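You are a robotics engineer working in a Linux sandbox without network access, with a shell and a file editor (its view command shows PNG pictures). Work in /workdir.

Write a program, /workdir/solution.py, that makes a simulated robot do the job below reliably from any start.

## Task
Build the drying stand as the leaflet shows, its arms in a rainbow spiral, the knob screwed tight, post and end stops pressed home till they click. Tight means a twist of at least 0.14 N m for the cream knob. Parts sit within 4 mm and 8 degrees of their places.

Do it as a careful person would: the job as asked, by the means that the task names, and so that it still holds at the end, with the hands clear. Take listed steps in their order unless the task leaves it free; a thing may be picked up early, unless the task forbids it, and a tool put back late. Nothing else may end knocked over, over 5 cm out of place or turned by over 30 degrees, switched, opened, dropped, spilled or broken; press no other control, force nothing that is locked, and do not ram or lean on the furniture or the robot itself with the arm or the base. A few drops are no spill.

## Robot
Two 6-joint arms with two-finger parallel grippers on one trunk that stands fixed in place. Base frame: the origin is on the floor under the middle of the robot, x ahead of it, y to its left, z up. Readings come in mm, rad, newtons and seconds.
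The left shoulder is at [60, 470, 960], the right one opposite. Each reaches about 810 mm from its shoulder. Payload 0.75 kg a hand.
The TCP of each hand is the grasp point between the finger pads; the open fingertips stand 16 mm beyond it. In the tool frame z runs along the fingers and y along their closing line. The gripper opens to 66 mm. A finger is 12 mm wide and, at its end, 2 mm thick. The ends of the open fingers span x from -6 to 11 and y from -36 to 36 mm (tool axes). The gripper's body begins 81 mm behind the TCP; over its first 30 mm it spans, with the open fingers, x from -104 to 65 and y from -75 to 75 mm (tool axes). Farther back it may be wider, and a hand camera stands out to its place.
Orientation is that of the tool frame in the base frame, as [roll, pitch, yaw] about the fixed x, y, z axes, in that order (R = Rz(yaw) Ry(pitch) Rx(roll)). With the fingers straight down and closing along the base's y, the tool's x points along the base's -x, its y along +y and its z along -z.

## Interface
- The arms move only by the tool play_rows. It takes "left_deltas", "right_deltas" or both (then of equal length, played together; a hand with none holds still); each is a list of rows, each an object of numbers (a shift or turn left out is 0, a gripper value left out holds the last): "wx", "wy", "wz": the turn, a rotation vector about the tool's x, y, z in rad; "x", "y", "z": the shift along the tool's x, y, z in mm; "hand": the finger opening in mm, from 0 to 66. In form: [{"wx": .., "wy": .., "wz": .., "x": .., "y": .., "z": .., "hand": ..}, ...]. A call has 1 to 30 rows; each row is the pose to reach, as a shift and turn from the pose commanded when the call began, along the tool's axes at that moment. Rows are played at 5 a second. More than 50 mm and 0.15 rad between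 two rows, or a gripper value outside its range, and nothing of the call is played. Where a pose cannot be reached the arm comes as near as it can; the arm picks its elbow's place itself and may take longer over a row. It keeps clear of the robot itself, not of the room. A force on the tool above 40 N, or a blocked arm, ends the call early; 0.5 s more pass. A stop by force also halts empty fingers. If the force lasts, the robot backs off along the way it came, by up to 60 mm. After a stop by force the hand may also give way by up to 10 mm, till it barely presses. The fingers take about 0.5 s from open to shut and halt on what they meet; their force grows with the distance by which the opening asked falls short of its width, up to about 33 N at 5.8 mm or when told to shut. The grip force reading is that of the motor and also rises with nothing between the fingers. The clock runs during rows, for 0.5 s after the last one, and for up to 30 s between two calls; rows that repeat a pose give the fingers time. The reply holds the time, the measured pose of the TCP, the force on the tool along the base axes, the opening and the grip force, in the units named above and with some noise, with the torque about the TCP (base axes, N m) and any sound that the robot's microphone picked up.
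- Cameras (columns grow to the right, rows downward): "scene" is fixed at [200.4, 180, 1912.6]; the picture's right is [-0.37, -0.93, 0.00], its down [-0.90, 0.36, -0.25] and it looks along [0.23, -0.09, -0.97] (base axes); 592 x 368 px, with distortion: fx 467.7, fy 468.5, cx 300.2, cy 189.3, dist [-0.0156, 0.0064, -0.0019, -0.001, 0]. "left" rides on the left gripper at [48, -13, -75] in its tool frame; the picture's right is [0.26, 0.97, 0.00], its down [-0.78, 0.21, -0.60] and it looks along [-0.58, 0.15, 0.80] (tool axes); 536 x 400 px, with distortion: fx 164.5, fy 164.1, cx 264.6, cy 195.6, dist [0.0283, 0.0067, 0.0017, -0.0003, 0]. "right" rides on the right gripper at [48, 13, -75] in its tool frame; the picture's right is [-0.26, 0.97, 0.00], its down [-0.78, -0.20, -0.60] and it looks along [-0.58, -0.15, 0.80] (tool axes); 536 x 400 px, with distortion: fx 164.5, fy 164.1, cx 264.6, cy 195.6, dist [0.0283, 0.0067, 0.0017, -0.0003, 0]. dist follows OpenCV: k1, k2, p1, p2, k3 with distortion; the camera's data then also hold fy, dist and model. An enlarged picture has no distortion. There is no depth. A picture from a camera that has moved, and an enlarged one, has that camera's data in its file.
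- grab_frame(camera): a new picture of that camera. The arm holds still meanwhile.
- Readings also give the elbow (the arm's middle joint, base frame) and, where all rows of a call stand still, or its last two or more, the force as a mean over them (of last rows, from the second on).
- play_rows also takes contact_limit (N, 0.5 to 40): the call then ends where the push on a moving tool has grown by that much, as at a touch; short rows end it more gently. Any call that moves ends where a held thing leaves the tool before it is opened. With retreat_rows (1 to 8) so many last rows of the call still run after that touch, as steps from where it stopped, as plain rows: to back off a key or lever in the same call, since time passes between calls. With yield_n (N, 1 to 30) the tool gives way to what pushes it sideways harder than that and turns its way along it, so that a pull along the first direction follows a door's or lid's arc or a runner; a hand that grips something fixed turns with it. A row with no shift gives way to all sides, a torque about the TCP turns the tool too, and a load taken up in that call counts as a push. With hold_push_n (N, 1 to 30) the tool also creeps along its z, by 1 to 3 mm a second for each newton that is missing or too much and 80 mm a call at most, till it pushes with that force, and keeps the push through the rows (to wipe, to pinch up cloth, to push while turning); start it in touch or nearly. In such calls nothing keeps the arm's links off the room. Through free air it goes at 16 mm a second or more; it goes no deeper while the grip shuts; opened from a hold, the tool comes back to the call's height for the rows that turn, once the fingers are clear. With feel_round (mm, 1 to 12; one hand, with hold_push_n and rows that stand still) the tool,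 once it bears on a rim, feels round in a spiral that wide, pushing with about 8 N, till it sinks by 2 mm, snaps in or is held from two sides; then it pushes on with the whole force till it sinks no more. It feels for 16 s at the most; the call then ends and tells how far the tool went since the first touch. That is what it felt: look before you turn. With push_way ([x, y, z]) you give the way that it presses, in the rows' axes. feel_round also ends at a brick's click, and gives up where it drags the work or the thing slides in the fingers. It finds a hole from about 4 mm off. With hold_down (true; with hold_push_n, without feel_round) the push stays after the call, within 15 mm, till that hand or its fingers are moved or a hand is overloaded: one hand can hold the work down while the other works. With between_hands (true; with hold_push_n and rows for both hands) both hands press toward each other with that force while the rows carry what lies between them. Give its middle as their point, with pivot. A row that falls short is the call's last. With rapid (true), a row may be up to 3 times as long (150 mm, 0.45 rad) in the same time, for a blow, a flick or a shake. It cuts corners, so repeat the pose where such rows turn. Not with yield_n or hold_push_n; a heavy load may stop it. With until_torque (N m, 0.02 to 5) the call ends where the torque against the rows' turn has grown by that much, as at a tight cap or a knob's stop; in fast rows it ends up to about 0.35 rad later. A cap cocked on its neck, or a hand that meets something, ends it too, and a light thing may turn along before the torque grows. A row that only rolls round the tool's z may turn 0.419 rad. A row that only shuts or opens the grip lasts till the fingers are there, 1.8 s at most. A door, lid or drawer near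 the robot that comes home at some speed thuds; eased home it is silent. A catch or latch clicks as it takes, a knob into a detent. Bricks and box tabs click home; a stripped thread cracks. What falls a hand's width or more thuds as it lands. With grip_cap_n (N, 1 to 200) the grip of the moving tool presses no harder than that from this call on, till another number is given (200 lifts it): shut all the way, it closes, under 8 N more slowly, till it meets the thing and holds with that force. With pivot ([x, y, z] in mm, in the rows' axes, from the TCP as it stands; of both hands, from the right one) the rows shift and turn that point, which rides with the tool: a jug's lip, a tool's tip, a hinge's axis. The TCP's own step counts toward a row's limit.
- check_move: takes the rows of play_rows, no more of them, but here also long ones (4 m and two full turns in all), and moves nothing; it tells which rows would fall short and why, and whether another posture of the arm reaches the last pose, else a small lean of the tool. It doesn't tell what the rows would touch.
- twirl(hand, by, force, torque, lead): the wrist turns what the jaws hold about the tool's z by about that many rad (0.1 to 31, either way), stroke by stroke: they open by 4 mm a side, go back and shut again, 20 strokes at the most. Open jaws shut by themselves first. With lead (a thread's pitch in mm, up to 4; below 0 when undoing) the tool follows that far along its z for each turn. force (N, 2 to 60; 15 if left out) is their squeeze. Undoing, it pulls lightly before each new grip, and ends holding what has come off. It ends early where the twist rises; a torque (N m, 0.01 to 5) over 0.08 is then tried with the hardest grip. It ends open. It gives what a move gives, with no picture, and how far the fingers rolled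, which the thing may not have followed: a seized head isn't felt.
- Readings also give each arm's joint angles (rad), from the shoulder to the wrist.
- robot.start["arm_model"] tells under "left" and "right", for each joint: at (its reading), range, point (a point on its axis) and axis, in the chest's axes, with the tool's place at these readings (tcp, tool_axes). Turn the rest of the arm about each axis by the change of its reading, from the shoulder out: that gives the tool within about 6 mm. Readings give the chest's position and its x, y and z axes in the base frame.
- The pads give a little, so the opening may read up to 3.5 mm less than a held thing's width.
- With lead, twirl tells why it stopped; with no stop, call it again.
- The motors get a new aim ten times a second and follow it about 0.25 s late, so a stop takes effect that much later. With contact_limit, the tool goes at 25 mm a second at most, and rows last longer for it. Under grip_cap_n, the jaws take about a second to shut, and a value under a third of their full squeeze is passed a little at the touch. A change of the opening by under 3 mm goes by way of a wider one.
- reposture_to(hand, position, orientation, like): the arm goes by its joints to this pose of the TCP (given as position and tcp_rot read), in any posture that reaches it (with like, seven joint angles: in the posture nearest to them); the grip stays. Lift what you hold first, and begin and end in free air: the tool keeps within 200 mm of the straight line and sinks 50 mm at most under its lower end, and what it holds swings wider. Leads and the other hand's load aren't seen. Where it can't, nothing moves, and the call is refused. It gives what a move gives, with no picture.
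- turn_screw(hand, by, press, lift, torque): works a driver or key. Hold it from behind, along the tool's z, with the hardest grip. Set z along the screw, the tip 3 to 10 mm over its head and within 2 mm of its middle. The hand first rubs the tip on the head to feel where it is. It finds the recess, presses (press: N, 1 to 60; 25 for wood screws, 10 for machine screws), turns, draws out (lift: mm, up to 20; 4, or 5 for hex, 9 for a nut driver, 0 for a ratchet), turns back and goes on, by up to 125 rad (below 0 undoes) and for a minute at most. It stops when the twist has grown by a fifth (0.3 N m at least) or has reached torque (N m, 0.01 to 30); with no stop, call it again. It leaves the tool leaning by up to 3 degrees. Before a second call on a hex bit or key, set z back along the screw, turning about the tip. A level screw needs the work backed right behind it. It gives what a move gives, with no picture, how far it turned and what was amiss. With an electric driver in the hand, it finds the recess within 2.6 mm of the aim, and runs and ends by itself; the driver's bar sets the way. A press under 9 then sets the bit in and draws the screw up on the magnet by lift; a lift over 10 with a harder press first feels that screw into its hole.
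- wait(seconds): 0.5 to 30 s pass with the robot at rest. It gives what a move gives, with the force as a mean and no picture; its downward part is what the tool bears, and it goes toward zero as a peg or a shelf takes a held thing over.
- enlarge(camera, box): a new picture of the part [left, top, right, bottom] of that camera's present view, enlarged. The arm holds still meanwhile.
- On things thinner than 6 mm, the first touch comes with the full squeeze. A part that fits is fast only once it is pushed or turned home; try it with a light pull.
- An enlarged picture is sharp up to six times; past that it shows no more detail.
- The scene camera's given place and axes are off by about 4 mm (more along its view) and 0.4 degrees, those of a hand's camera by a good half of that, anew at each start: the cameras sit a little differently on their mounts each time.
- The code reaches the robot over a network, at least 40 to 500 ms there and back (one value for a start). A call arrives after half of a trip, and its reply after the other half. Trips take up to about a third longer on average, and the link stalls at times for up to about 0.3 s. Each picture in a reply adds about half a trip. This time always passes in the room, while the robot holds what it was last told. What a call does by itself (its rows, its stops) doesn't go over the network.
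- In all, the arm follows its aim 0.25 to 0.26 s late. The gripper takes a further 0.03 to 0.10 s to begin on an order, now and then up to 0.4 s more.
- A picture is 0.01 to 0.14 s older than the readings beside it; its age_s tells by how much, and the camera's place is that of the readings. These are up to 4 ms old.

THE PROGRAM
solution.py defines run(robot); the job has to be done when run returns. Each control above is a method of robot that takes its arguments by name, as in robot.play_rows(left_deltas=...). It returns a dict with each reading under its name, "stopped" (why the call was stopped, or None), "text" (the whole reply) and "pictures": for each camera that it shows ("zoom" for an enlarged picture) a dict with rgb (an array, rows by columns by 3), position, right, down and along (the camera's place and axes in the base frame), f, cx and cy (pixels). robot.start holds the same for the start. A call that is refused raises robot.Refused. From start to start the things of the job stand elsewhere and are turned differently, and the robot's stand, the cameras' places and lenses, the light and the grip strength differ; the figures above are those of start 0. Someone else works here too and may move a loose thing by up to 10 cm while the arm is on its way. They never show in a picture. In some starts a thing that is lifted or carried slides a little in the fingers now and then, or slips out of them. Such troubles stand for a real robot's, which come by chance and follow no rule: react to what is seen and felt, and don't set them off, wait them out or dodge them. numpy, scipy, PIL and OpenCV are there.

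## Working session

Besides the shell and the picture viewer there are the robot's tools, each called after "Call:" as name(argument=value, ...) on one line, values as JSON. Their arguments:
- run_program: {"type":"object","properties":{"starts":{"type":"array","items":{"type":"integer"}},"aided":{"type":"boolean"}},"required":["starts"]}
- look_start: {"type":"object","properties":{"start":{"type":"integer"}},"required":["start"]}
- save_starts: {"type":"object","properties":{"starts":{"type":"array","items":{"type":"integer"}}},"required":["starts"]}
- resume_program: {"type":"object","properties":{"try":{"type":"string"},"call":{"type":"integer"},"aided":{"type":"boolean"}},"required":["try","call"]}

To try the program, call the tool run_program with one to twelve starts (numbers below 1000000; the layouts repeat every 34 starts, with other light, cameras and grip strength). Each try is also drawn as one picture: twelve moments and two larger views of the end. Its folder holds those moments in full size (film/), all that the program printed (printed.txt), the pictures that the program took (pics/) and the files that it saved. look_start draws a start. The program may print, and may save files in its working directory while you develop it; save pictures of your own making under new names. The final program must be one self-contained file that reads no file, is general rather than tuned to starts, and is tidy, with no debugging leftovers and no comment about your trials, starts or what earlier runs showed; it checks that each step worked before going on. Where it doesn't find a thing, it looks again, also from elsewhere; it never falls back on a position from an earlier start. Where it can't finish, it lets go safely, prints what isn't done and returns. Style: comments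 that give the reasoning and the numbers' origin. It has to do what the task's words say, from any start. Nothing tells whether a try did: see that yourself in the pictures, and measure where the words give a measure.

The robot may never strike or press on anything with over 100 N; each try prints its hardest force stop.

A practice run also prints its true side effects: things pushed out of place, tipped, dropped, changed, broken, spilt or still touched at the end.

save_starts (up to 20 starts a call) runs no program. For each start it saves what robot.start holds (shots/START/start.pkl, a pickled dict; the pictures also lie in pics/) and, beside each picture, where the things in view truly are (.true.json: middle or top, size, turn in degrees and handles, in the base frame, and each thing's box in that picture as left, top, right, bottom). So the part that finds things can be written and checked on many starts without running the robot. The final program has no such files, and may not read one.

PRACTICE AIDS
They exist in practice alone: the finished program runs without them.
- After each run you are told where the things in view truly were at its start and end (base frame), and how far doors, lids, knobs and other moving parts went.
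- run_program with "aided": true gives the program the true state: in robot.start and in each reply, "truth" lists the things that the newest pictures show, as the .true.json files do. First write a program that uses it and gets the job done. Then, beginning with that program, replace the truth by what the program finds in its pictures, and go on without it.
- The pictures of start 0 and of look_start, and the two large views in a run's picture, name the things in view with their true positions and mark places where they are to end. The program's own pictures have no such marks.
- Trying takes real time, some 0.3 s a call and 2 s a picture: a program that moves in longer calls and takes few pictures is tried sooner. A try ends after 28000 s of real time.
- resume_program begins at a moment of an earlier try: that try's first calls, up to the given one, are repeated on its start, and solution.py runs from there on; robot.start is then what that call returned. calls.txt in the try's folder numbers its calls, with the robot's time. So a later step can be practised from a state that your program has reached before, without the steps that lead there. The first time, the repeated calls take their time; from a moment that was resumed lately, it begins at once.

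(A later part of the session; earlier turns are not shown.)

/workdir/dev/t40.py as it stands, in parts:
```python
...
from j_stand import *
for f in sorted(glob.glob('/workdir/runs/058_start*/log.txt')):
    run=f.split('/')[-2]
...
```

Call:
run_program(starts=[9,12,13,15,16,17,18,19,8])

```text
start 9: the program ran to its end; ended at 1668 s after 1116 calls; force stops 0; side effects: none; picture: runs/068_start9/film.png
truly, at the start (base frame, mm): cream stand foot middle [551.0, 118.0, 756.0], turned 177.0 degrees; white drip dish middle [622.0, 430.0, 745.0], turned -22.0 degrees; white sleeve middle [623.0, -30.0, 766.0], turned -73.0 degrees; red stand arm middle [395.0, -180.0, 747.0], turned -90.0 degrees; orange stand arm middle [299.0, 388.0, 747.0], turned 103.0 degrees; yellow stand arm middle [326.0, -239.0, 747.0], turned -91.0 degrees; green stand arm middle [460.0, 360.0, 747.0], turned 90.0 degrees; blue stand arm middle [337.0, -75.0, 747.0], turned 175.0 degrees; purple stand arm middle [340.0, 264.0, 747.0], turned -159.0 degrees; steel collar middle [588.0, -262.0, 740.0], turned 81.0 degrees; steel post middle [330.0, 83.0, 755.0], turned 177.0 degrees; white end stop middle [517.0, -51.0, 746.0], turned -100.0 degrees; white end stop middle [535.0, -160.0, 746.0], turned -90.0 degrees; white end stop middle [535.0, -210.0, 746.0], turned -90.0 degrees; white end stop middle [595.0, -110.0, 746.0], turned -90.0 degrees; white end stop middle [595.0, -160.0, 746.0], turned -90.0 degrees
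truly, at the end (base frame, mm): cream stand foot middle [460.0, -484.0, 750.0], turned 163.0 degrees; white drip dish middle [459.0, -484.0, 779.0], turned 16.0 degrees; white sleeve middle [460.0, -483.0, 803.0], turned -69.0 degrees; red stand arm middle [499.0, -445.0, 844.0], turned 44.0 degrees; orange stand arm middle [445.0, -431.0, 862.0], turned 106.0 degrees; yellow stand arm middle [406.0, -472.0, 879.0], turned 167.0 degrees; green stand arm middle [423.0, -525.0, 897.0], turned -132.0 degrees; blue stand arm middle [478.0, -536.0, 915.0], turned -70.0 degrees; purple stand arm middle [514.0, -495.0, 932.0], turned -11.0 degrees; steel collar middle [460.0, -484.0, 946.0], turned 46.0 degrees; white end stop middle [630.0, -604.0, 740.0], turned 178.0 degrees; white end stop middle [382.0, -569.0, 909.0], turned -125.0 degrees; white end stop middle [573.0, -507.0, 942.0], turned -116.0 degrees; white end stop middle [428.0, -373.0, 873.0], turned -151.0 degrees; white end stop middle [542.0, -403.0, 856.0], turned -142.0 degrees; white end stop middle [348.0, -458.0, 891.0], turned 66.0 degrees
Not done: the blue arm's stop is not in its place.

start 12: the program ran to its end; ended at 1764 s after 990 calls; force stops 0; side effects: none; picture: runs/068_start12/film.png
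truly, at the start (base frame, mm): cream stand foot middle [537.0, 4.0, 756.0], turned 161.0 degrees; white drip dish middle [601.0, 433.0, 745.0], turned -63.0 degrees; white sleeve middle [392.0, 261.0, 766.0], turned 16.0 degrees; red stand arm middle [395.0, -180.0, 747.0], turned -90.0 degrees; orange stand arm middle [330.0, 360.0, 747.0], turned 90.0 degrees; yellow stand arm middle [460.0, -180.0, 747.0], turned -90.0 degrees; green stand arm middle [443.0, 462.0, 747.0], turned 178.0 degrees; blue stand arm middle [286.0, -222.0, 747.0], turned 83.0 degrees; purple stand arm middle [395.0, 360.0, 747.0], turned 90.0 degrees; steel collar middle [500.0, -347.0, 739.0], turned 146.0 degrees; steel post middle [330.0, 83.0, 755.0], turned 176.0 degrees; white end stop middle [535.0, -110.0, 746.0], turned -90.0 degrees; white end stop middle [535.0, -160.0, 746.0], turned -90.0 degrees; white end stop middle [535.0, -210.0, 746.0], turned -90.0 degrees; white end stop middle [595.0, -110.0, 746.0], turned -90.0 degrees; white end stop middle [595.0, -160.0, 746.0], turned -90.0 degrees
truly, at the end (base frame, mm): cream stand foot middle [421.0, -525.0, 750.0], turned 166.0 degrees; white drip dish middle [421.0, -525.0, 779.0], turned 161.0 degrees; white sleeve middle [423.0, -525.0, 803.0], turned 57.0 degrees; red stand arm middle [475.0, -538.0, 844.0], turned -14.0 degrees; orange stand arm middle [459.0, -485.0, 861.0], turned 47.0 degrees; yellow stand arm middle [404.0, -472.0, 879.0], turned 108.0 degrees; green stand arm middle [367.0, -513.0, 897.0], turned 167.0 degrees; blue stand arm middle [384.0, -565.0, 914.0], turned -133.0 degrees; purple stand arm middle [436.0, -578.0, 932.0], turned -74.0 degrees; steel collar middle [422.0, -526.0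, 946.0], turned 91.0 degrees; white end stop middle [533.0, -552.0, 856.0], turned -149.0 degrees; white end stop middle [385.0, -415.0, 891.0], turned -121.0 degrees; white end stop middle [343.0, -610.0, 923.0], turned -145.0 degrees; white end stop middle [500.0, -441.0, 873.0], turned -99.0 degrees; white end stop middle [309.0, -500.0, 908.0], turned -167.0 degrees; white end stop middle [452.0, -636.0, 941.0], turned 77.0 degrees
The drying stand is built.

start 13: the program ran to its end; ended at 1765 s after 994 calls; force stops 0; side effects: none; picture: runs/068_start13/film.png
truly, at the start (base frame, mm): cream stand foot middle [490.0, -66.0, 756.0], turned -86.0 degrees; white drip dish middle [645.0, 328.0, 745.0], turned 41.0 degrees; white sleeve middle [434.0, 142.0, 766.0], turned -26.0 degrees; red stand arm middle [445.0, -330.0, 747.0], turned -90.0 degrees; orange stand arm middle [380.0, 210.0, 747.0], turned 90.0 degrees; yellow stand arm middle [510.0, -330.0, 747.0], turned -90.0 degrees; green stand arm middle [510.0, 210.0, 747.0], turned 90.0 degrees; blue stand arm middle [380.0, -330.0, 747.0], turned -90.0 degrees; purple stand arm middle [436.0, 274.0, 747.0], turned 85.0 degrees; steel collar middle [502.0, -180.0, 740.0], turned -162.0 degrees; steel post middle [380.0, -67.0, 755.0], turned 176.0 degrees; white end stop middle [592.0, -239.0, 746.0], turned -162.0 degrees; white end stop middle [585.0, -310.0, 746.0], turned -90.0 degrees; white end stop middle [585.0, -360.0, 746.0], turned -90.0 degrees; white end stop middle [645.0, -260.0, 746.0], turned -90.0 degrees; white end stop middle [645.0, -310.0, 746.0], turned -90.0 degrees
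truly, at the end (base frame, mm): cream stand foot middle [446.0, -614.0, 750.0], turned -76.0 degrees; white drip dish middle [446.0, -615.0, 779.0], turned -168.0 degrees; white sleeve middle [446.0, -615.0, 803.0], turned -126.0 degrees; red stand arm middle [459.0, -668.0, 844.0], turned -76.0 degrees; orange stand arm middle [499.0, -628.0, 862.0], turned -15.0 degrees; yellow stand arm middle [485.0, -575.0, 879.0], turned 45.0 degrees; green stand arm middle [432.0, -561.0, 897.0], turned 105.0 degrees; blue stand arm middle [393.0, -599.0, 914.0], turned 164.0 degrees; purple stand arm middle [405.0, -652.0, 932.0], turned -137.0 degrees; steel collar middle [445.0, -615.0, 946.0], turned 166.0 degrees; steel post middle [446.0, -614.0, 853.0], turned -76.0 degrees; white end stop middle [416.0, -503.0, 907.0], turned 152.0 degrees; white end stop middle [527.0, -532.0, 891.0], turned -122.0 degrees; white end stop middle [361.0, -693.0, 942.0], turned -153.0 degrees; white end stop middle [335.0, -582.0, 923.0], turned -127.0 degrees; white end stop middle [474.0, -726.0, 856.0], turned -148.0 degrees
The drying stand is built.

start 15: the program ran to its end; ended at 2261 s after 1409 calls; force stops 0; side effects: none; picture: runs/068_start15/film.png
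truly, at the start (base frame, mm): cream stand foot middle [519.0, -93.0, 756.0], turned 19.0 degrees; white drip dish middle [625.0, 291.0, 745.0], turned -161.0 degrees; white sleeve middle [520.0, 210.0, 766.0], turned 58.0 degrees; red stand arm middle [395.0, -280.0, 747.0], turned -90.0 degrees; orange stand arm middle [364.0, 378.0, 747.0], turned 86.0 degrees; yellow stand arm middle [460.0, -280.0, 747.0], turned -90.0 degrees; green stand arm middle [443.0, 284.0, 747.0], turned 75.0 degrees; blue stand arm middle [330.0, -280.0, 747.0], turned -90.0 degrees; purple stand arm middle [391.0, 143.0, 747.0], turned -171.0 degrees; steel collar middle [276.0, -169.0, 739.0], turned 163.0 degrees; steel post middle [330.0, -17.0, 755.0], turned 176.0 degrees; white end stop middle [535.0, -210.0, 746.0], turned -90.0 degrees; white end stop middle [535.0, -260.0, 746.0], turned -90.0 degrees; white end stop middle [535.0, -310.0, 746.0], turned -90.0 degrees; white end stop middle [595.0, -210.0, 746.0], turned -90.0 degrees; white end stop middle [595.0, -260.0, 746.0], turned -90.0 degrees
truly, at the end (base frame, mm): cream stand foot middle [456.0, -564.0, 750.0], turned -7.0 degrees; white drip dish middle [456.0, -565.0, 779.0], turned 7.0 degrees; white sleeve middle [457.0, -564.0, 803.0], turned -31.0 degrees; red stand arm middle [511.0, -569.0, 844.0], turned -5.0 degrees; orange stand arm middle [487.0, -519.0, 862.0], turned 56.0 degrees; yellow stand arm middle [432.0, -515.0, 879.0], turned 117.0 degrees; green stand arm middle [401.0, -560.0, 897.0], turned 176.0 degrees; blue stand arm middle [426.0, -610.0, 914.0], turned -123.0 degrees; purple stand arm middle [480.0, -614.0, 933.0], turned -65.0 degrees; steel collar middle [456.0, -565.0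, 945.0], turned 122.0 degrees; white end stop middle [505.0, -669.0, 943.0], turned -145.0 degrees; white end stop middle [521.0, -469.0, 874.0], turned -107.0 degrees; white end stop middle [405.0, -462.0, 891.0], turned -126.0 degrees; white end stop middle [341.0, -556.0, 908.0], turned -132.0 degrees; white end stop middle [571.0, -574.0, 856.0], turned 50.0 degrees; cream knob middle [456.0, -564.0, 961.0], turned -121.0 degrees
The drying stand is built.

start 16: the program ran to its end; ended at 801 s after 572 calls; force stops 0; side effects: none; picture: runs/068_start16/film.png
truly, at the start (base frame, mm): cream stand foot middle [570.0, 66.0, 756.0], turned -32.0 degrees; white drip dish middle [572.0, 347.0, 745.0], turned 158.0 degrees; white sleeve middle [382.0, 132.0, 766.0], turned 60.0 degrees; red stand arm middle [395.0, -280.0, 747.0], turned -90.0 degrees; orange stand arm middle [302.0, 316.0, 747.0], turned 76.0 degrees; yellow stand arm middle [460.0, -280.0, 747.0], turned -90.0 degrees; green stand arm middle [460.0, 260.0, 747.0], turned 90.0 degrees; blue stand arm middle [284.0, -324.0, 747.0], turned -95.0 degrees; purple stand arm middle [395.0, 260.0, 747.0], turned 90.0 degrees; steel collar middle [517.0, -125.0, 740.0], turned -152.0 degrees; steel post middle [330.0, -17.0, 755.0], turned 177.0 degrees; white end stop middle [524.0, -190.0, 746.0], turned 148.0 degrees; white end stop middle [535.0, -260.0, 746.0], turned -90.0 degrees; white end stop middle [535.0, -310.0, 746.0], turned -90.0 degrees; white end stop middle [595.0, -210.0, 746.0], turned -90.0 degrees; white end stop middle [595.0, -260.0, 746.0], turned -90.0 degrees
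truly, at the end (base frame, mm): cream stand foot middle [458.0, -560.0, 750.0], turned -27.0 degrees; white drip dish middle [458.0, -561.0, 779.0], turned -120.0 degrees; white sleeve middle [459.0, -561.0, 803.0], turned -14.0 degrees; red stand arm middle [504.0, -529.0, 844.0], turned 34.0 degrees; orange stand arm middle [454.0, -505.0, 861.0], turned 94.0 degrees; yellow stand arm middle [408.0, -536.0, 879.0], turned 154.0 degrees; green stand arm middle [412.0, -591.0, 897.0], turned -146.0 degrees; blue stand arm middle [461.0, -615.0, 914.0], turned -86.0 degrees; purple stand arm middle [507.0, -585.0, 931.0], turned -26.0 degrees; steel collar middle [588.0, -704.0, 734.0], turned 135.0 degrees; steel post middle [458.0, -560.0, 853.0], turned -86.0 degrees; white end stop middle [524.0, -190.0, 746.0], turned 148.0 degrees; white end stop middle [535.0, -260.0, 746.0], turned -90.0 degrees; white end stop middle [535.0, -310.0, 746.0], turned -90.0 degrees; white end stop middle [595.0, -210.0, 746.0], turned -90.0 degrees; white end stop middle [595.0, -260.0, 746.0], turned -90.0 degrees
Giving up: no free way for the hand.
Not done: the collar is not in its place; the knob is not in its place; the red arm's stop is not in its place; the orange arm's stop is not in its place; the yellow arm's stop is not in its place; the green arm's stop is not in its place; the blue arm's stop is not in its place; the purple arm's stop is not in its place.

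start 17: the program ran to its end; ended at 1568 s after 1007 calls; force stops 0; side effects: none; picture: runs/068_start17/film.png
truly, at the start (base frame, mm): cream stand foot middle [540.0, -44.0, 756.0], turned 19.0 degrees; white drip dish middle [630.0, 341.0, 745.0], turned -69.0 degrees; white sleeve middle [456.0, 89.0, 766.0], turned -80.0 degrees; red stand arm middle [395.0, -280.0, 747.0], turned -90.0 degrees; orange stand arm middle [346.0, 246.0, 747.0], turned -94.0 degrees; yellow stand arm middle [460.0, -280.0, 747.0], turned -90.0 degrees; green stand arm middle [460.0, 260.0, 747.0], turned 90.0 degrees; blue stand arm middle [330.0, -280.0, 747.0], turned -90.0 degrees; purple stand arm middle [395.0, 260.0, 747.0], turned 90.0 degrees; steel collar middle [409.0, -384.0, 740.0], turned -133.0 degrees; steel post middle [330.0, -17.0, 755.0], turned 176.0 degrees; white end stop middle [535.0, -210.0, 746.0], turned -90.0 degrees; white end stop middle [535.0, -260.0, 746.0], turned -90.0 degrees; white end stop middle [535.0, -310.0, 746.0], turned -90.0 degrees; white end stop middle [595.0, -210.0, 746.0], turned -90.0 degrees; white end stop middle [595.0, -260.0, 746.0], turned -90.0 degrees
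truly, at the end (base frame, mm): cream stand foot middle [438.0, -604.0, 750.0], turned 46.0 degrees; white drip dish middle [438.0, -605.0, 779.0], turned 89.0 degrees; white sleeve middle [438.0, -605.0, 803.0], turned -149.0 degrees; red stand arm middle [476.0, -565.0, 844.0], turned 46.0 degrees; orange stand arm middle [422.0, -551.0, 862.0], turned 107.0 degrees; yellow stand arm middle [384.0, -592.0, 879.0], turned 167.0 degrees; green stand arm middle [400.0, -644.0, 897.0], turned -134.0 degrees; blue stand arm middle [452.0, -657.0, 914.0], turned -75.0 degrees; purple stand arm middle [491.0, -620.0, 933.0], turned -16.0 degrees; white end stop middle [358.0, -687.0, 908.0], turned -137.0 degrees; white end stop middle [326.0, -578.0, 891.0], turned -132.0 degrees; white end stop middle [549.0, -637.0, 943.0], turned -138.0 degrees; white end stop middle [404.0, -494.0, 874.0], turned -114.0 degrees; white end stop middle [517.0, -521.0, 856.0], turned 152.0 degrees; cream knob middle [438.0, -604.0, 961.0], turned 168.0 degrees; yellow sock middle [505.0, 544.0, 755.0], its own corners (two of the hem, then the upper outer ends) [[526.0, 573.0, 737.0], [497.0, 496.0, 738.0], [511.0, 497.0, 746.0], [449.0, 519.0, 752.0]], the middle of its top edge [502.0, 571.0, 762.0], 31% lying open
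The drying stand is built.

start 18: the program ran to its end; ended at 1618 s after 1153 calls; force stops 0; side effects: none; picture: runs/068_start18/film.png
truly, at the start (base frame, mm): cream stand foot middle [570.0, 157.0, 756.0], turned 170.0 degrees; white drip dish middle [650.0, 487.0, 745.0], turned 10.0 degrees; white sleeve middle [432.0, 180.0, 766.0], turned -110.0 degrees; red stand arm middle [445.0, -180.0, 747.0], turned -90.0 degrees; orange stand arm middle [363.0, 312.0, 747.0], turned -112.0 degrees; yellow stand arm middle [510.0, -180.0, 747.0], turned -90.0 degrees; green stand arm middle [510.0, 360.0, 747.0], turned 90.0 degrees; blue stand arm middle [380.0, -180.0, 747.0], turned -90.0 degrees; purple stand arm middle [445.0, 360.0, 747.0], turned 90.0 degrees; steel collar middle [501.0, -342.0, 740.0], turned -80.0 degrees; steel post middle [380.0, 83.0, 755.0], turned 177.0 degrees; white end stop middle [564.0, -72.0, 746.0], turned -20.0 degrees; white end stop middle [585.0, -160.0, 746.0], turned -90.0 degrees; white end stop middle [585.0, -210.0, 746.0], turned -90.0 degrees; white end stop middle [663.0, -80.0, 746.0], turned -142.0 degrees; white end stop middle [645.0, -160.0, 746.0], turned -90.0 degrees
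truly, at the end (base frame, mm): cream stand foot middle [466.0, -535.0, 750.0], turned 163.0 degrees; white drip dish middle [467.0, -534.0, 779.0], turned -61.0 degrees; white sleeve middle [466.0, -535.0, 803.0], turned 129.0 degrees; red stand arm middle [518.0, -551.0, 844.0], turned -17.0 degrees; orange stand arm middle [506.0, -497.0, 862.0], turned 43.0 degrees; yellow stand arm middle [452.0, -481.0, 880.0], turned 105.0 degrees; green stand arm middle [413.0, -519.0, 897.0], turned 164.0 degrees; blue stand arm middle [426.0, -572.0, 915.0], turned -137.0 degrees; purple stand arm middle [477.0, -589.0, 933.0], turned -78.0 degrees; steel collar middle [467.0, -534.0, 945.0], turned -15.0 degrees; white end stop middle [381.0, -613.0, 926.0], turned -95.0 degrees; white end stop middle [437.0, -423.0, 892.0], turned -108.0 degrees; white end stop middle [355.0, -502.0, 909.0], turned -130.0 degrees; white end stop middle [549.0, -455.0, 874.0], turned -126.0 degrees; cream knob middle [466.0, -535.0, 961.0], turned -87.0 degrees; yellow sock middle [555.0, 644.0, 755.0], its own corners (two of the hem, then the upper outer ends) [[577.0, 672.0, 737.0], [548.0, 596.0, 738.0], [561.0, 597.0, 746.0], [499.0, 619.0, 752.0]], the middle of its top edge [552.0, 670.0, 762.0], 31% lying open
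The drying stand is built.

start 19: the program ran to its end; ended at 1816 s after 1277 calls; force stops 0; side effects: none; picture: runs/068_start19/film.png
truly, at the start (base frame, mm): cream stand foot middle [503.0, 17.0, 756.0], turned -173.0 degrees; white drip dish middle [651.0, 436.0, 745.0], turned -48.0 degrees; white sleeve middle [721.0, 188.0, 742.0], turned -86.0 degrees; red stand arm middle [445.0, -230.0, 747.0], turned -90.0 degrees; orange stand arm middle [348.0, 400.0, 747.0], turned 79.0 degrees; yellow stand arm middle [510.0, -230.0, 747.0], turned -90.0 degrees; green stand arm middle [513.0, 250.0, 747.0], turned 40.0 degrees; blue stand arm middle [361.0, -258.0, 747.0], turned -104.0 degrees; purple stand arm middle [398.0, 234.0, 747.0], turned 80.0 degrees; steel collar middle [498.0, -331.0, 740.0], turned -96.0 degrees; steel post middle [380.0, 33.0, 755.0], turned 176.0 degrees; white end stop middle [598.0, -147.0, 746.0], turned -109.0 degrees; white end stop middle [585.0, -210.0, 746.0], turned -90.0 degrees; white end stop middle [585.0, -260.0, 746.0], turned -90.0 degrees; white end stop middle [645.0, -160.0, 746.0], turned -90.0 degrees; white end stop middle [645.0, -210.0, 746.0], turned -90.0 degrees
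truly, at the end (base frame, mm): cream stand foot middle [470.0, -557.0, 750.0], turned -136.0 degrees; white drip dish middle [470.0, -558.0, 779.0], turned -62.0 degrees; white sleeve middle [470.0, -558.0, 803.0], turned -71.0 degrees; red stand arm middle [510.0, -520.0, 844.0], turned 43.0 degrees; orange stand arm middle [458.0, -504.0, 862.0], turned 103.0 degrees; yellow stand arm middle [418.0, -541.0, 880.0], turned 163.0 degrees; green stand arm middle [429.0, -594.0, 897.0], turned -138.0 degrees; blue stand arm middle [481.0, -611.0, 915.0], turned -79.0 degrees; purple stand arm middle [522.0, -577.0, 933.0], turned -20.0 degrees; steel collar middle [471.0, -557.0, 945.0], turned -120.0 degrees; white end stop middle [444.0, -446.0, 874.0], turned -106.0 degrees; white end stop middle [385.0, -635.0, 909.0], turned -123.0 degrees; white end stop middle [578.0, -598.0, 945.0], turned -125.0 degrees; white end stop middle [554.0, -479.0, 856.0], turned -156.0 degrees; white end stop middle [360.0, -523.0, 892.0], turned -162.0 degrees; white end stop middle [492.0, -670.0, 926.0], turned 172.0 degrees
The drying stand is built.

start 8: the program ran to its end; ended at 1649 s after 1096 calls; force stops 2, the hardest at 43 N; side effects: none; picture: runs/068_start8/film.png
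truly, at the start (base frame, mm): cream stand foot middle [419.0, 133.0, 756.0], turned -66.0 degrees; white drip dish middle [507.0, 477.0, 745.0], turned -82.0 degrees; white sleeve middle [634.0, 364.0, 760.0], turned 90.0 degrees; red stand arm middle [345.0, -180.0, 747.0], turned -90.0 degrees; orange stand arm middle [280.0, 360.0, 747.0], turned 90.0 degrees; yellow stand arm middle [410.0, -180.0, 747.0], turned -90.0 degrees; green stand arm middle [410.0, 360.0, 747.0], turned 90.0 degrees; blue stand arm middle [270.0, -157.0, 747.0], turned -84.0 degrees; purple stand arm middle [345.0, 360.0, 747.0], turned 90.0 degrees; steel collar middle [582.0, 26.0, 740.0], turned 175.0 degrees; steel post middle [280.0, 83.0, 755.0], turned 177.0 degrees; white end stop middle [485.0, -110.0, 746.0], turned -90.0 degrees; white end stop middle [485.0, -160.0, 746.0], turned -90.0 degrees; white end stop middle [485.0, -210.0, 746.0], turned -90.0 degrees; white end stop middle [545.0, -110.0, 746.0], turned -90.0 degrees; white end stop middle [545.0, -160.0, 746.0], turned -90.0 degrees
truly, at the end (base frame, mm): cream stand foot middle [465.0, -484.0, 750.0], turned -54.0 degrees; white drip dish middle [465.0, -483.0, 779.0], turned 104.0 degrees; white sleeve middle [465.0, -483.0, 803.0], turned 63.0 degrees; red stand arm middle [520.0, -477.0, 844.0], turned 7.0 degrees; orange stand arm middle [487.0, -433.0, 862.0], turned 67.0 degrees; yellow stand arm middle [432.0, -439.0, 879.0], turned 127.0 degrees; green stand arm middle [411.0, -490.0, 897.0], turned -174.0 degrees; purple stand arm middle [497.0, -529.0, 933.0], turned -55.0 degrees; white end stop middle [579.0, -470.0, 856.0], turned -130.0 degrees; white end stop middle [485.0, -160.0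, 746.0], turned -90.0 degrees; white end stop middle [485.0, -210.0, 746.0], turned -90.0 degrees; white end stop middle [545.0, -110.0, 746.0], turned -90.0 degrees; white end stop middle [545.0, -160.0, 746.0], turned -90.0 degrees; white end stop middle [587.0, -254.0, 746.0], turned -157.0 degrees; dusky pink towel middle [732.0, -321.0, 756.0], its own corners [[787.0, -449.0, 733.0], [758.0, -320.0, 733.0], [774.0, -228.0, 733.0], [608.0, -345.0, 734.0]], 24% lying open; yellow sock middle [455.0, 653.0, 754.0], its own corners (two of the hem, then the upper outer ends) [[476.0, 682.0, 737.0], [448.0, 603.0, 738.0], [461.0, 606.0, 748.0], [398.0, 627.0, 752.0]], the middle of its top edge [452.0, 680.0, 760.0], 32% lying open
Giving up: no free way for the hand.
Not done: the orange arm's stop is not in its place; the yellow arm's stop is not in its place; the green arm's stop is not in its place; the blue arm's stop is not in its place; the purple arm's stop is not in its place; the post is not fast; the knob is not fast.
```

```bash
cd /workdir; grep "TROUBLE\|UNDONE\|END real" runs/068_*/log.txt | cut -c1-150 | sed 's#runs/068_##; s#/log.txt##' | awk '{k=$1; n[k]++; if(n[k]<=30) print}' | uniq -f2 | head -150
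```

```text
start12: 990 UNDONE []
start12: 990 END real 2913 clock 1764.20
start13: 196 TROUBLE the seat of the post is not where it was
start13: 370 TROUBLE the orange is not where it was
start13: 994 UNDONE []
start13: 994 END real 2898 clock 1764.40
start15: 195 TROUBLE the post slipped from the fingers
start15: 309 TROUBLE the dish is not where it was
start15: 396 TROUBLE the sleeve doesn't go in
start15: 424 TROUBLE a pose is out of reach
start15: 560 TROUBLE the green is not where it was
start15: 767 TROUBLE the seat of the knob is not where it was
start15:1051 TROUBLE the orange arm's stop doesn't go in
start15:1158 TROUBLE the yellow arm's stop doesn't go in
start15:1246 TROUBLE the green arm's stop doesn't go in
start15:1409 UNDONE []
start15:1409 END real 3938 clock 2261.20
start16: 350 TROUBLE the orange is not where it was
start16: 570 TROUBLE no free way for the hand
start16: 572 UNDONE ['the collar is not in its place', 'the knob is not in its place', "the red arm's stop is not in its place", "the
start16: 572 END real 1221 clock 800.80
start17: 189 TROUBLE the seat of the post is not where it was
start17: 350 TROUBLE the orange is not where it was
start17: 754 TROUBLE the peg is not to be seen under the red arm's stop
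start17:1007 UNDONE []
start17:1007 END real 2662 clock 1567.80
start18: 217 TROUBLE the seat of the post is not where it was
start18: 844 TROUBLE the red arm's stop doesn't go in
start18:1153 UNDONE []
start18:1153 END real 3174 clock 1618.00
start19: 262 TROUBLE the sleeve is not where it was
start19: 540 TROUBLE the green is not where it was
start19:1277 UNDONE []
start19:1277 END real 3862 clock 1816.00
start8: 115 TROUBLE the fingers missed the foot
start8: 147 TROUBLE the foot slipped from the fingers
start8: 250 TROUBLE the dish is not where it was
start8: 381 TROUBLE the sleeve is not where it was
start8: 495 TROUBLE the orange is not where it was
start8:1023 TROUBLE no free way for the hand
start8:1096 UNDONE ["the orange arm's stop is not in its place", "the yellow arm's stop is not in its place", "the green arm's stop i
start8:1096 END real 2926 clock 1649.40
start9: 879 TROUBLE the red arm's stop doesn't go in
start9:1071 TROUBLE no free way for the hand
start9:1116 UNDONE ["the blue arm's stop is not in its place"]
start9:1116 END real 3392 clock 1668.00
```

```bash
cd /workdir; ./lg 068_start16 548 572 170 | uniq -f1 | tail -14; grep "move" runs/068_start16/log.txt | tail -3 | cut -c1-170; echo; ./lg 068_start9 1052 1116 150 | uniq -f1 | head -60
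```

```text
 570 fetch collar 0.11 None
 570 TROUBLE no free way for the hand
 570 fetch collar 0.11 None
 570 TROUBLE no free way for the hand
 570 fetch collar 0.11 None
 570 TROUBLE no free way for the hand
 570 fetch collar 0.11 None
 570 TROUBLE no free way for the hand
 570 fetch collar 0.11 None
 570 TROUBLE no free way for the hand
 570 fetch collar 0.11 None
 570 TROUBLE no free way for the hand
 572 UNDONE ['the collar is not in its place', 'the knob is not in its place', "the red arm's stop is not in its place", "the orange arm's stop is not in its place", "the
 572 END real 1221 clock 800.80
 569    move right 6 [-0.3 -2.3 6.7 -2.9 -5.0 0.8] bias [0.1 3.1 -9.0 2.2 6.7 -1.8] [-6.4 2.8 -1.8]
 571    move left 2 [-0.8 2.5 -4.0 -1.4 1.9 2.7] bias [0.6 1.0 -1.9 1.5 -0.4 0.4] [-3.3 -1.3 -2.2]
 572    move right 6 [-5.2 0.5 -0.6 2.0 -0.6 -4.9] bias [0.1 3.1 -6.4 2.2 4.6 -1.8] [2.9 -0.2 1.4]

1052    enter [0.5 -0.1 -4.4] [0.4 0.4 0.0] [-3.3 1.4 -0.5]
1053    enter [0.7 -0.3 -7.0] [0.1 0.8 -0.0] [-2.5 0.8 0.9]
1054   gap 0.76 -0.65
1058   look_at green arm's stop 0.87 0.87 [0.3 -0.6 -2.8] [0.5 -1.0 4.1]
1058   seated [0.7 -0.0 -0.8 1.1 -0.3 4.1]
1058 pinch green arm's stop 0.82 60 9 [-49.0 19.8 122.0 58.9 80.2 -56.6]
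1060   look_at green arm's stop 0.87 0.87 [0.2 -0.1 0.6] [0.5 -0.9 -0.1]
1062   look_at green arm's stop 0.72 0.76 [0.2 0.2 0.0] [-0.1 0.1 0.1]
1066   look_at green arm's stop 0.60 0.38 [-0.3 -0.2 0.1] [-0.2 -0.1 5.4]
1066   alone 0.77
1066    centre -0.68 [2.9 -2.5 -3.3]
1067    centre 0.24 [-0.1 0.4 1.0]
1068    centred 0.09 [-0.6 0.4 1.0]
1069 REPLY  heard: snap
1069   pinched 31.90 [-0.4 1.2 0.6] ['snap']
1071 STEP blue arm's stop
1071 fetch blue arm's stop 0.67 None
1071 TROUBLE no free way for the hand
1071 fetch blue arm's stop 0.67 None
1071 TROUBLE no free way for the hand
1071 fetch blue arm's stop 0.67 None
1071 TROUBLE no free way for the hand
1071 fetch blue arm's stop 0.67 None
1071 TROUBLE no free way for the hand
1071 fetch blue arm's stop 0.67 None
1071 TROUBLE no free way for the hand
1071 fetch blue arm's stop 0.67 None
1071 TROUBLE no free way for the hand
1071 STEP purple arm's stop
1071 fetch purple arm's stop 0.09 None
1073   look_at purple arm's stop 0.92 0.92 [0.6 0.8 -0.9] [-0.0 0.0 -1.5]
1075   look_at purple arm's stop 0.74 0.81 [0.1 -0.2 -0.1] [-0.1 -0.1 2.8]
1078   look_at purple arm's stop 0.76 0.82 [0.1 0.1 -0.2] [-0.3 -0.1 0.5]
1079   closed 17.50
1081   hold purple arm's stop 0.88 [-0.5 -0.6 -0.3 -0.3 -0.0 -0.1] 17.50
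1084   hold purple arm's stop 0.82 [0.8 0.7 -0.1 -0.7 -2.5 0.1] 17.50
1085   base 0.61 0.61 [0.9 1.5 -1.1] [0.4 0.3 0.8]
1087   hold purple arm's stop 0.79 [-0.1 0.1 -0.3 -0.1 -0.1 0.1] 17.50
1088   base 0.51 0.44 [0.6 1.4 -0.7] [0.4 0.3 0.8]
1090    enter [1.8 -0.6 8.0] [-1.1 -0.1 -2.7] [1.7 -0.2 1.3]
1091    enter [0.1 -0.3 3.9] [-0.1 0.0 -0.2] [5.7 0.0 0.7]
1092    enter [-0.1 -0.6 2.5] [0.0 0.0 -0.0] [1.0 -0.2 3.0]
1093    enter [0.9 -0.4 0.2] [-0.8 0.0 -0.1] [1.6 -1.2 2.6]
1094    enter [-1.5 -0.4 0.2] [0.3 -0.0 -0.1] [1.6 0.3 0.2]
1095    enter [0.2 -0.4 -1.5] [0.5 -0.0 0.8] [-7.8 1.0 -1.6]
1096    enter [0.7 -0.4 -3.5] [0.0 0.0 0.0] [-7.8 0.6 -1.4]
1097    enter [0.9 -0.3 -6.4] [-0.5 0.0 -0.6] [-3.0 -1.4 0.0]
1098   gap 0.49 1.77
1102   look_at purple arm's stop 0.84 0.84 [-0.1 -0.5 -3.0] [1.6 0.9 3.1]
1102   seated [-0.0 -0.4 -1.0 0.5 1.8 3.1]
1102 pinch purple arm's stop 0.61 270 3 [16.6 43.8 68.6 -62.1 92.9 24.3]
1104   look_at purple arm's stop 0.72 0.72 [-0.1 0.3 0.4] [-0.4 0.3 0.0]
1106   look_at purple arm's stop 0.61 0.70 [-0.1 -0.5 -0.2] [1.3 0.6 2.1]
1109   look_at purple arm's stop 0.59 0.57 [0.0 -0.2 -0.0] [-0.1 -0.3 5.8]
1109    centre -1.00 [7.6 2.3 -2.4]
1110    centre 0.15 [7.0 2.5 -1.3]
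1111    centred -3.03 [-0.2 0.2 -1.9]
1112 REPLY  heard: snap
1112   pinched 34.20 [3.0 0.4 -1.2] ['snap']
1114 STEP red arm's stop
```

```bash
cd /workdir; grep -n "REPLY" runs/068_start8/log.txt | cut -c1-170 | grep -v "heard" | head -20; ./lg 068_start8 975 1096 150 | uniq -f1 | head -90
```

```text
93: 114 REPLY stopped in row 1 (left hand): the force on the tool passed its limit at 40 N (the readings are from after the stop)
112: 130 REPLY stopped in row 1 (left hand): the force on the tool passed its limit at 43 N (the readings are from after the stop)
132: 147 REPLY stopped in row 5 (left hand): the held thing left the tool
942: 905 REPLY stopped in row 21 (right hand): the torque grew by the amount asked
 978 found foot 0.71 [467.1 -483.9 729.2] 0.03
 978 stand 0.52 [-0.7 -0.3 0.0] -0.69
 978 fetch red arm's stop 0.09 None
 980   look_at red arm's stop 0.87 0.87 [0.2 0.2 -1.4] [-0.0 -0.3 1.1]
 982   look_at red arm's stop 0.75 0.69 [-1.7 -0.7 3.2] [0.1 -0.3 8.2]
 985   look_at red arm's stop 0.65 0.74 [1.6 0.7 -2.6] [-0.3 0.8 4.3]
 986   closed 17.90
 988   hold red arm's stop 0.79 [-0.1 -0.3 0.5 0.3 -0.5 -0.0] 17.90
 991   hold red arm's stop 0.65 [-0.3 0.8 0.5 -0.0 0.2 -0.0] 17.90
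 992   base 0.56 0.56 [0.5 0.8 0.2] [0.4 0.3 -0.1]
 994   hold red arm's stop 0.64 [0.1 -0.4 -0.1 0.1 0.1 -0.1] 17.90
 995   base 0.44 0.41 [0.6 0.7 -0.0] [0.4 0.3 -0.1]
 996    enter [0.9 -0.3 5.7] [-0.7 0.0 -2.1] [1.1 -0.2 1.9]
 997    enter [-0.2 -0.4 2.8] [-0.2 0.0 -0.4] [0.6 -0.8 2.3]
 998    enter [0.9 0.2 1.5] [0.0 0.0 0.0] [-4.1 -0.1 0.2]
 999    enter [0.4 0.1 1.4] [-0.2 0.0 -0.2] [3.5 0.0 -1.0]
1000    enter [-0.3 -0.1 -0.4] [-0.6 0.0 -0.9] [-1.6 0.0 1.2]
1001    enter [-0.9 0.2 -3.2] [-0.0 0.0 -0.2] [-7.0 0.2 0.6]
1002    enter [0.0 0.2 -5.1] [0.0 0.0 0.0] [-3.8 0.0 0.3]
1003   gap 0.47 0.31
1007   look_at red arm's stop 0.78 0.78 [0.5 0.0 -2.2] [0.1 0.2 0.5]
1007   seated [0.4 0.2 -0.2 -0.0 0.2 0.5]
1007 pinch red arm's stop 8.81 90 8 [-20.8 60.8 56.3 63.2 98.5 -33.3]
1009   look_at red arm's stop 0.74 0.74 [-0.5 0.5 1.0] [0.4 0.2 2.4]
1011   look_at red arm's stop 0.66 0.72 [-0.1 0.1 0.1] [0.2 -0.1 -0.8]
1017   look_at red arm's stop 0.56 0.43 [0.2 0.6 -0.3] [-0.3 0.5 -2.8]
1017    centre -0.82 [-1.5 0.2 -1.1]
1018    centre -0.76 [-7.7 3.3 1.8]
1019    centre -0.28 [-8.2 3.8 2.5]
1020    centred -5.22 [1.5 -0.1 0.5]
1021 REPLY  heard: pop, snap
1021   pinched 29.70 [1.4 -0.6 0.1] ['pop', 'snap']
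1023 STEP orange arm's stop
1023 fetch orange arm's stop 0.08 None
1023 TROUBLE no free way for the hand
1024 fetch orange arm's stop 0.08 None
1024 TROUBLE no free way for the hand
1025 fetch orange arm's stop 0.08 None
1025 TROUBLE no free way for the hand
1026 fetch orange arm's stop 0.08 None
1026 TROUBLE no free way for the hand
1027 fetch orange arm's stop 0.08 None
1027 TROUBLE no free way for the hand
1028 fetch orange arm's stop 0.08 None
1028 TROUBLE no free way for the hand
1029 STEP yellow arm's stop
1029 fetch yellow arm's stop 0.11 None
1029 TROUBLE no free way for the hand
1030 fetch yellow arm's stop 0.11 None
1030 TROUBLE no free way for the hand
1031 fetch yellow arm's stop 0.11 None
1031 TROUBLE no free way for the hand
1032 fetch yellow arm's stop 0.11 None
1032 TROUBLE no free way for the hand
1033 fetch yellow arm's stop 0.11 None
1033 TROUBLE no free way for the hand
1034 fetch yellow arm's stop 0.11 None
1034 TROUBLE no free way for the hand
1035 STEP green arm's stop
1035 fetch green arm's stop 0.08 None
1035 TROUBLE no free way for the hand
1036 fetch green arm's stop 0.08 None
1036 TROUBLE no free way for the hand
1037 fetch green arm's stop 0.08 None
1037 TROUBLE no free way for the hand
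1038 fetch green arm's stop 0.08 None
1038 TROUBLE no free way for the hand
1039 fetch green arm's stop 0.08 None
1039 TROUBLE no free way for the hand
1040 fetch green arm's stop 0.08 None
1040 TROUBLE no free way for the hand
1041 STEP blue arm's stop
1041 fetch blue arm's stop 0.19 None
1041 TROUBLE no free way for the hand
1042 fetch blue arm's stop 0.19 None
1042 TROUBLE no free way for the hand
1043 fetch blue arm's stop 0.19 None
1043 TROUBLE no free way for the hand
1044 fetch blue arm's stop 0.19 None
1044 TROUBLE no free way for the hand
1045 fetch blue arm's stop 0.19 None
1045 TROUBLE no free way for the hand
1046 fetch blue arm's stop 0.19 None
1046 TROUBLE no free way for the hand
1047 STEP purple arm's stop
1047 fetch purple arm's stop 0.24 None
1047 TROUBLE no free way for the hand
1048 fetch purple arm's stop 0.24 None
1048 TROUBLE no free way for the hand
1049 fetch purple arm's stop 0.24 None
```

```bash
cd /workdir; for s in 8 9 12 13 15 17 18 19; do awk '/ centre /{c=$0} /centred/{d=$0} /pinched/{if(d!=""){sub(/^ *[0-9]+ +centre/,"",c); sub(/^ *[0-9]+ +centred/,"",d); p=$0; sub(/^.*\] \[/,"[",p); print "'$s'",c,"->",d,p; d=""}}' runs/068_start$s/log.txt; done; for s in 8 9 12 13 15 17 18 19; do echo "== $s"; ./kt 068_start$s 600 | grep -v "SF q2.[67]" | cut -c1-220; done
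```

```text
8  -0.28 [-8.2 3.8 2.5] ->  -5.22 [1.5 -0.1 0.5] ['pop', 'snap']
9  0.41 [0.0 1.3 1.5] ->  0.08 [2.5 1.4 0.6] ['snap']
9  0.17 [1.2 1.6 -2.4] ->  0.52 [1.1 1.4 -0.8] ['snap']
9  -0.20 [0.2 0.6 -3.7] ->  -0.72 [1.7 2.8 -2.4] ['snap']
9  0.24 [-0.1 0.4 1.0] ->  0.09 [-0.6 0.4 1.0] ['snap']
9  0.15 [7.0 2.5 -1.3] ->  -3.03 [-0.2 0.2 -1.9] ['snap']
12  0.06 [4.7 -4.0 -3.8] ->  1.92 [2.9 -0.8 -2.6] ['snap']
12  -0.14 [4.3 2.1 -2.9] ->  -0.17 [1.8 0.7 -2.2] ['snap']
12  0.10 [-0.3 1.3 -3.2] ->  0.41 [-1.9 -0.3 -1.0] ['snap']
12  -0.31 [0.2 0.8 -2.4] ->  1.05 [1.1 1.6 -3.0] ['snap']
12  -0.40 [-3.2 2.0 0.1] ->  -0.23 [-0.6 1.1 1.1] ['snap']
12  -0.20 [1.6 -2.8 -0.8] ->  -0.08 [0.2 -1.1 1.0] ['snap']
13  -0.26 [0.8 -1.8 -2.6] ->  -0.18 [0.0 0.0 0.0] ['snap']
13  0.04 [-4.6 4.4 1.4] ->  -1.83 [1.4 0.1 0.7] ['snap']
13  0.35 [2.4 0.7 -1.9] ->  0.08 [2.0 0.5 -1.6] ['snap']
13  -0.34 [2.3 1.9 -1.8] ->  -2.24 [3.6 1.5 -1.8] ['snap']
13  -0.01 [3.5 1.8 -2.1] ->  -0.04 [2.4 0.2 -2.1] ['snap']
13  0.23 [-0.5 -0.4 1.5] ->  0.40 [-1.5 0.4 1.0] ['snap']
15  0.41 [0.5 0.4 2.0] ->  0.20 [-1.4 0.3 0.3] ['snap']
15  -0.12 [-0.7 -1.1 1.0] ->  -1.24 [2.1 1.3 0.2] ['snap']
15  0.32 [-0.7 1.0 -3.2] ->  0.62 [0.8 0.5 -2.9] ['snap']
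15  -1.27 [1.8 -1.6 -2.4] ->  -0.81 [0.8 -1.1 -0.8] ['snap']
15  -0.90 [0.8 0.9 0.6] ->  -0.04 [0.6 0.8 1.2] ['snap']
15  -0.25 [1.8 -2.3 -2.2] ->  -0.22 [1.8 -2.2 -2.1] ['snap']
17  0.03 [-0.6 -0.1 1.2] ->  -0.07 [-0.1 0.7 1.8] ['snap']
17  -0.39 [0.3 -0.5 -2.7] ->  -0.22 [0.3 0.5 -1.2] ['snap']
17  -0.40 [1.9 -0.6 -3.3] ->  -0.76 [0.2 -1.8 -1.3] ['snap']
17  0.28 [-0.2 0.1 -0.8] ->  0.22 [-1.0 0.3 -1.5] ['snap']
17  0.02 [1.6 -3.2 -2.8] ->  1.25 [2.9 -2.9 -1.0] ['snap']
17  0.20 [2.7 -0.2 0.8] ->  1.27 [-2.3 0.3 -0.1] ['snap']
18  0.22 [7.7 -5.0 -4.3] ->  4.26 [3.9 -3.5 -2.7] ['snap', 'pop']
18  -0.02 [2.1 0.8 -1.2] ->  -0.02 [-1.2 0.3 -0.9] ['snap']
18  0.18 [2.2 1.3 -2.5] ->  0.18 [-2.3 0.1 -1.9] ['snap']
18  0.07 [1.0 0.3 -4.1] ->  0.07 [-0.1 -0.4 -0.6] ['snap']
18  0.43 [0.9 -1.8 -2.4] ->  0.94 [-1.2 1.7 -2.0] ['snap']
18  -0.33 [-0.2 -0.2 1.0] ->  -0.25 [-0.5 0.5 1.1] ['snap']
19  0.06 [-6.6 -2.7 1.9] ->  4.44 [-1.4 -0.4 1.2] ['snap']
19  -0.19 [0.7 0.5 -2.5] ->  -0.44 [-1.0 -1.4 -1.4] ['snap']
19  -0.34 [3.0 2.1 -2.6] ->  -1.43 [1.9 1.0 -2.0] ['snap', 'pop']
19  0.44 [1.5 -2.0 -3.8] ->  1.14 [1.4 -2.3 -2.2] ['snap']
19  0.12 [3.0 -3.0 -1.6] ->  2.88 [0.4 0.5 -1.1] ['snap']
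19  0.94 [-3.4 -0.5 0.1] ->  0.81 [-4.9 -1.0 1.4] ['snap']
== 8

899 K(-1.1 -0.4 -0.9) ST q2.15 M-0.10 op31.50 
908 K(-0.9 0.0 -1.8) T@-2.70 6 0 4 4 4 6 4 8 6 6 2 2 4 8 0 8 8 4 8 6 10 6 10 8 12 8 12 12 12 6 
947 K(-1.2 -0.1 -1.8) T@-2.70 6 6 10 14 8 12 14 12 12 12 16 18 16 <pop, snap> PINCH !no free way for the hand !no free way for the hand !no free way for the hand !no free way for the hand !no free way for the hand !no fr
== 9

650 K(-2.3 -0.0 0.2) ST q2.67 M-0.10 op31.20 
656 K(-2.5 -0.0 -0.6) T@-2.69 2 5 2 5 10 7 4 7 4 8 2 1 -1 -5 3 -2 3 -6 -3 -2 -6 -4 -10 -12 -10 -9 -12 -9 -6 -8 
695 K(-2.5 0.0 -0.7) T@-2.68 9 3 14 9 9 12 8 8 5 4 3 1 -3 -5 -12 2 -1 -17 -10 -12 -14 -11 -4 -6 -3 1 0 9 20 22 
734 K(-2.5 -0.2 -0.7) T@-2.69 6 5 8 7 8 8 6 5 5 3 1 -1 0 -2 3 0 -10 -14 -8 -10 -9 -2 2 2 9 5 14 22 <pop> 3 
773 K(-2.6 -1.1 -0.9) R <snap> R 
782 K(-2.8 0.1 -0.7) ST q-0.89 M-0.13 op31.50 
795 K(-2.7 -0.1 -0.8) T@-2.69 -5 -1 -1 4 6 6 10 14 20 15 22 !the red arm's stop doesn't go !the red arm's stop doesn't go <snap> PINCH <snap> PINCH <snap> PINCH <snap> PINCH !no free way for the hand !no free way for the
== 12

691 K(-0.6 0.2 0.2) ST q2.22 M-0.12 op31.50 
701 K(-0.4 0.7 -0.8) T@-2.70 1 23 15 21 20 <snap> PINCH <snap> PINCH <snap> PINCH <snap> PINCH <snap> PINCH <snap> PINCH
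== 13

710 K(-1.2 0.8 0.5) ST q2.35 M-0.22 op31.50 
716 K(-1.1 0.8 -0.5) T@-2.70 0 4 8 11 12 3 15 12 12 19 14 16 <snap> PINCH <snap> PINCH <snap> PINCH <snap> PINCH <snap> PINCH <snap> PINCH
== 15
!the seat of the knob is 
858 K(-1.7 0.0 -0.8) ST q-0.55 M-0.17 op31.90 
866 K(-2.1 -0.5 -1.1) T@-2.69 8 10 22 <pop> 4 
878 K(-2.2 -1.4 -1.1) R <snap> R 
891 K(-1.9 -0.6 -0.9) ST q-2.16 M-0.21 op31.30 
905 K(-2.2 -0.6 -1.0) T@-2.70 -0 10 12 14 12 8 12 12 14 10 12 8 10 14 16 16 18 <snap> PINCH !the orange arm's stop doesn't go <snap> PINCH !the yellow arm's stop doesn't go <snap> PINCH !the green arm's stop doesn't go <
== 17

697 K(-0.4 0.8 -1.0) ST q-0.59 M-0.11 op31.50 
704 K(-0.3 0.9 -1.6) T@-2.68 2 6 16 18 14 16 !the peg is not to be <snap> PINCH <snap> PINCH <snap> PINCH <snap> PINCH <snap> PINCH <snap> PINCH
== 18

746 K(-1.3 0.1 -1.1) ST q2.26 M-0.15 op31.20 
755 K(-1.3 -0.1 -2.1) T@-2.70 5 10 12 12 10 5 1 7 4 5 4 8 4 7 7 10 8 5 4 9 6 6 7 1 5 6 3 -2 -5 1 
794 K(-1.1 -0.1 -1.9) T@-2.68 15 11 8 18 8 16 !the red arm's stop doesn't go <snap, pop> PINCH <snap> PINCH <snap> PINCH <snap> PINCH <snap> PINCH <snap> PINCH 
1126 K(-2.4 -1.4 -0.7) <snap> R 
1134 K(-0.1 -0.3 -1.9) T@-2.68 13 7 8 16 5 11 12 15 16
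== 19

808 K(-1.0 0.1 -0.6) ST q2.00 M-0.17 op31.70 
815 K(-1.1 -0.2 -1.5) T@-2.70 -2 1 5 -1 -5 2 6 7 4 3 3 5 
839 K(-0.7 -0.1 -1.4) ST q-2.41 M-0.12 op31.40 
849 K(-1.0 0.0 -1.4) T@-2.71 10 11 1 8 8 7 2 6 10 4 9 10 8 8 5 7 1 -3 -3 -8 -15 -10 -8 -10 -7 2 3 1 8 7 
891 K(-1.3 -0.0 -1.4) T@-2.69 6 9 6 9 12 10 6 8 10 4 7 7 8 2 6 4 6 3 5 2 4 5 1 -8 0 -10 -8 -3 -1 0 
932 K(-1.4 -0.0 -1.2) T@-2.70 8 8 10 16 2 8 14 10 11 14 12 4 7 6 1 7 9 4 6 10 5 3 1 0 3 1 3 -7 -9 -4 
973 K(-1.2 0.1 -1.5) T@-2.70 10 20 22 11 21 <snap> PINCH <snap> PINCH <snap, pop> PINCH <snap> PINCH <snap> PINCH <snap> PINCH 
1255 K(-0.5 -0.4 -0.5) <snap> R 
1262 K(-0.4 1.0 -1.5) T@-2.70 5 20 19 16 24
```

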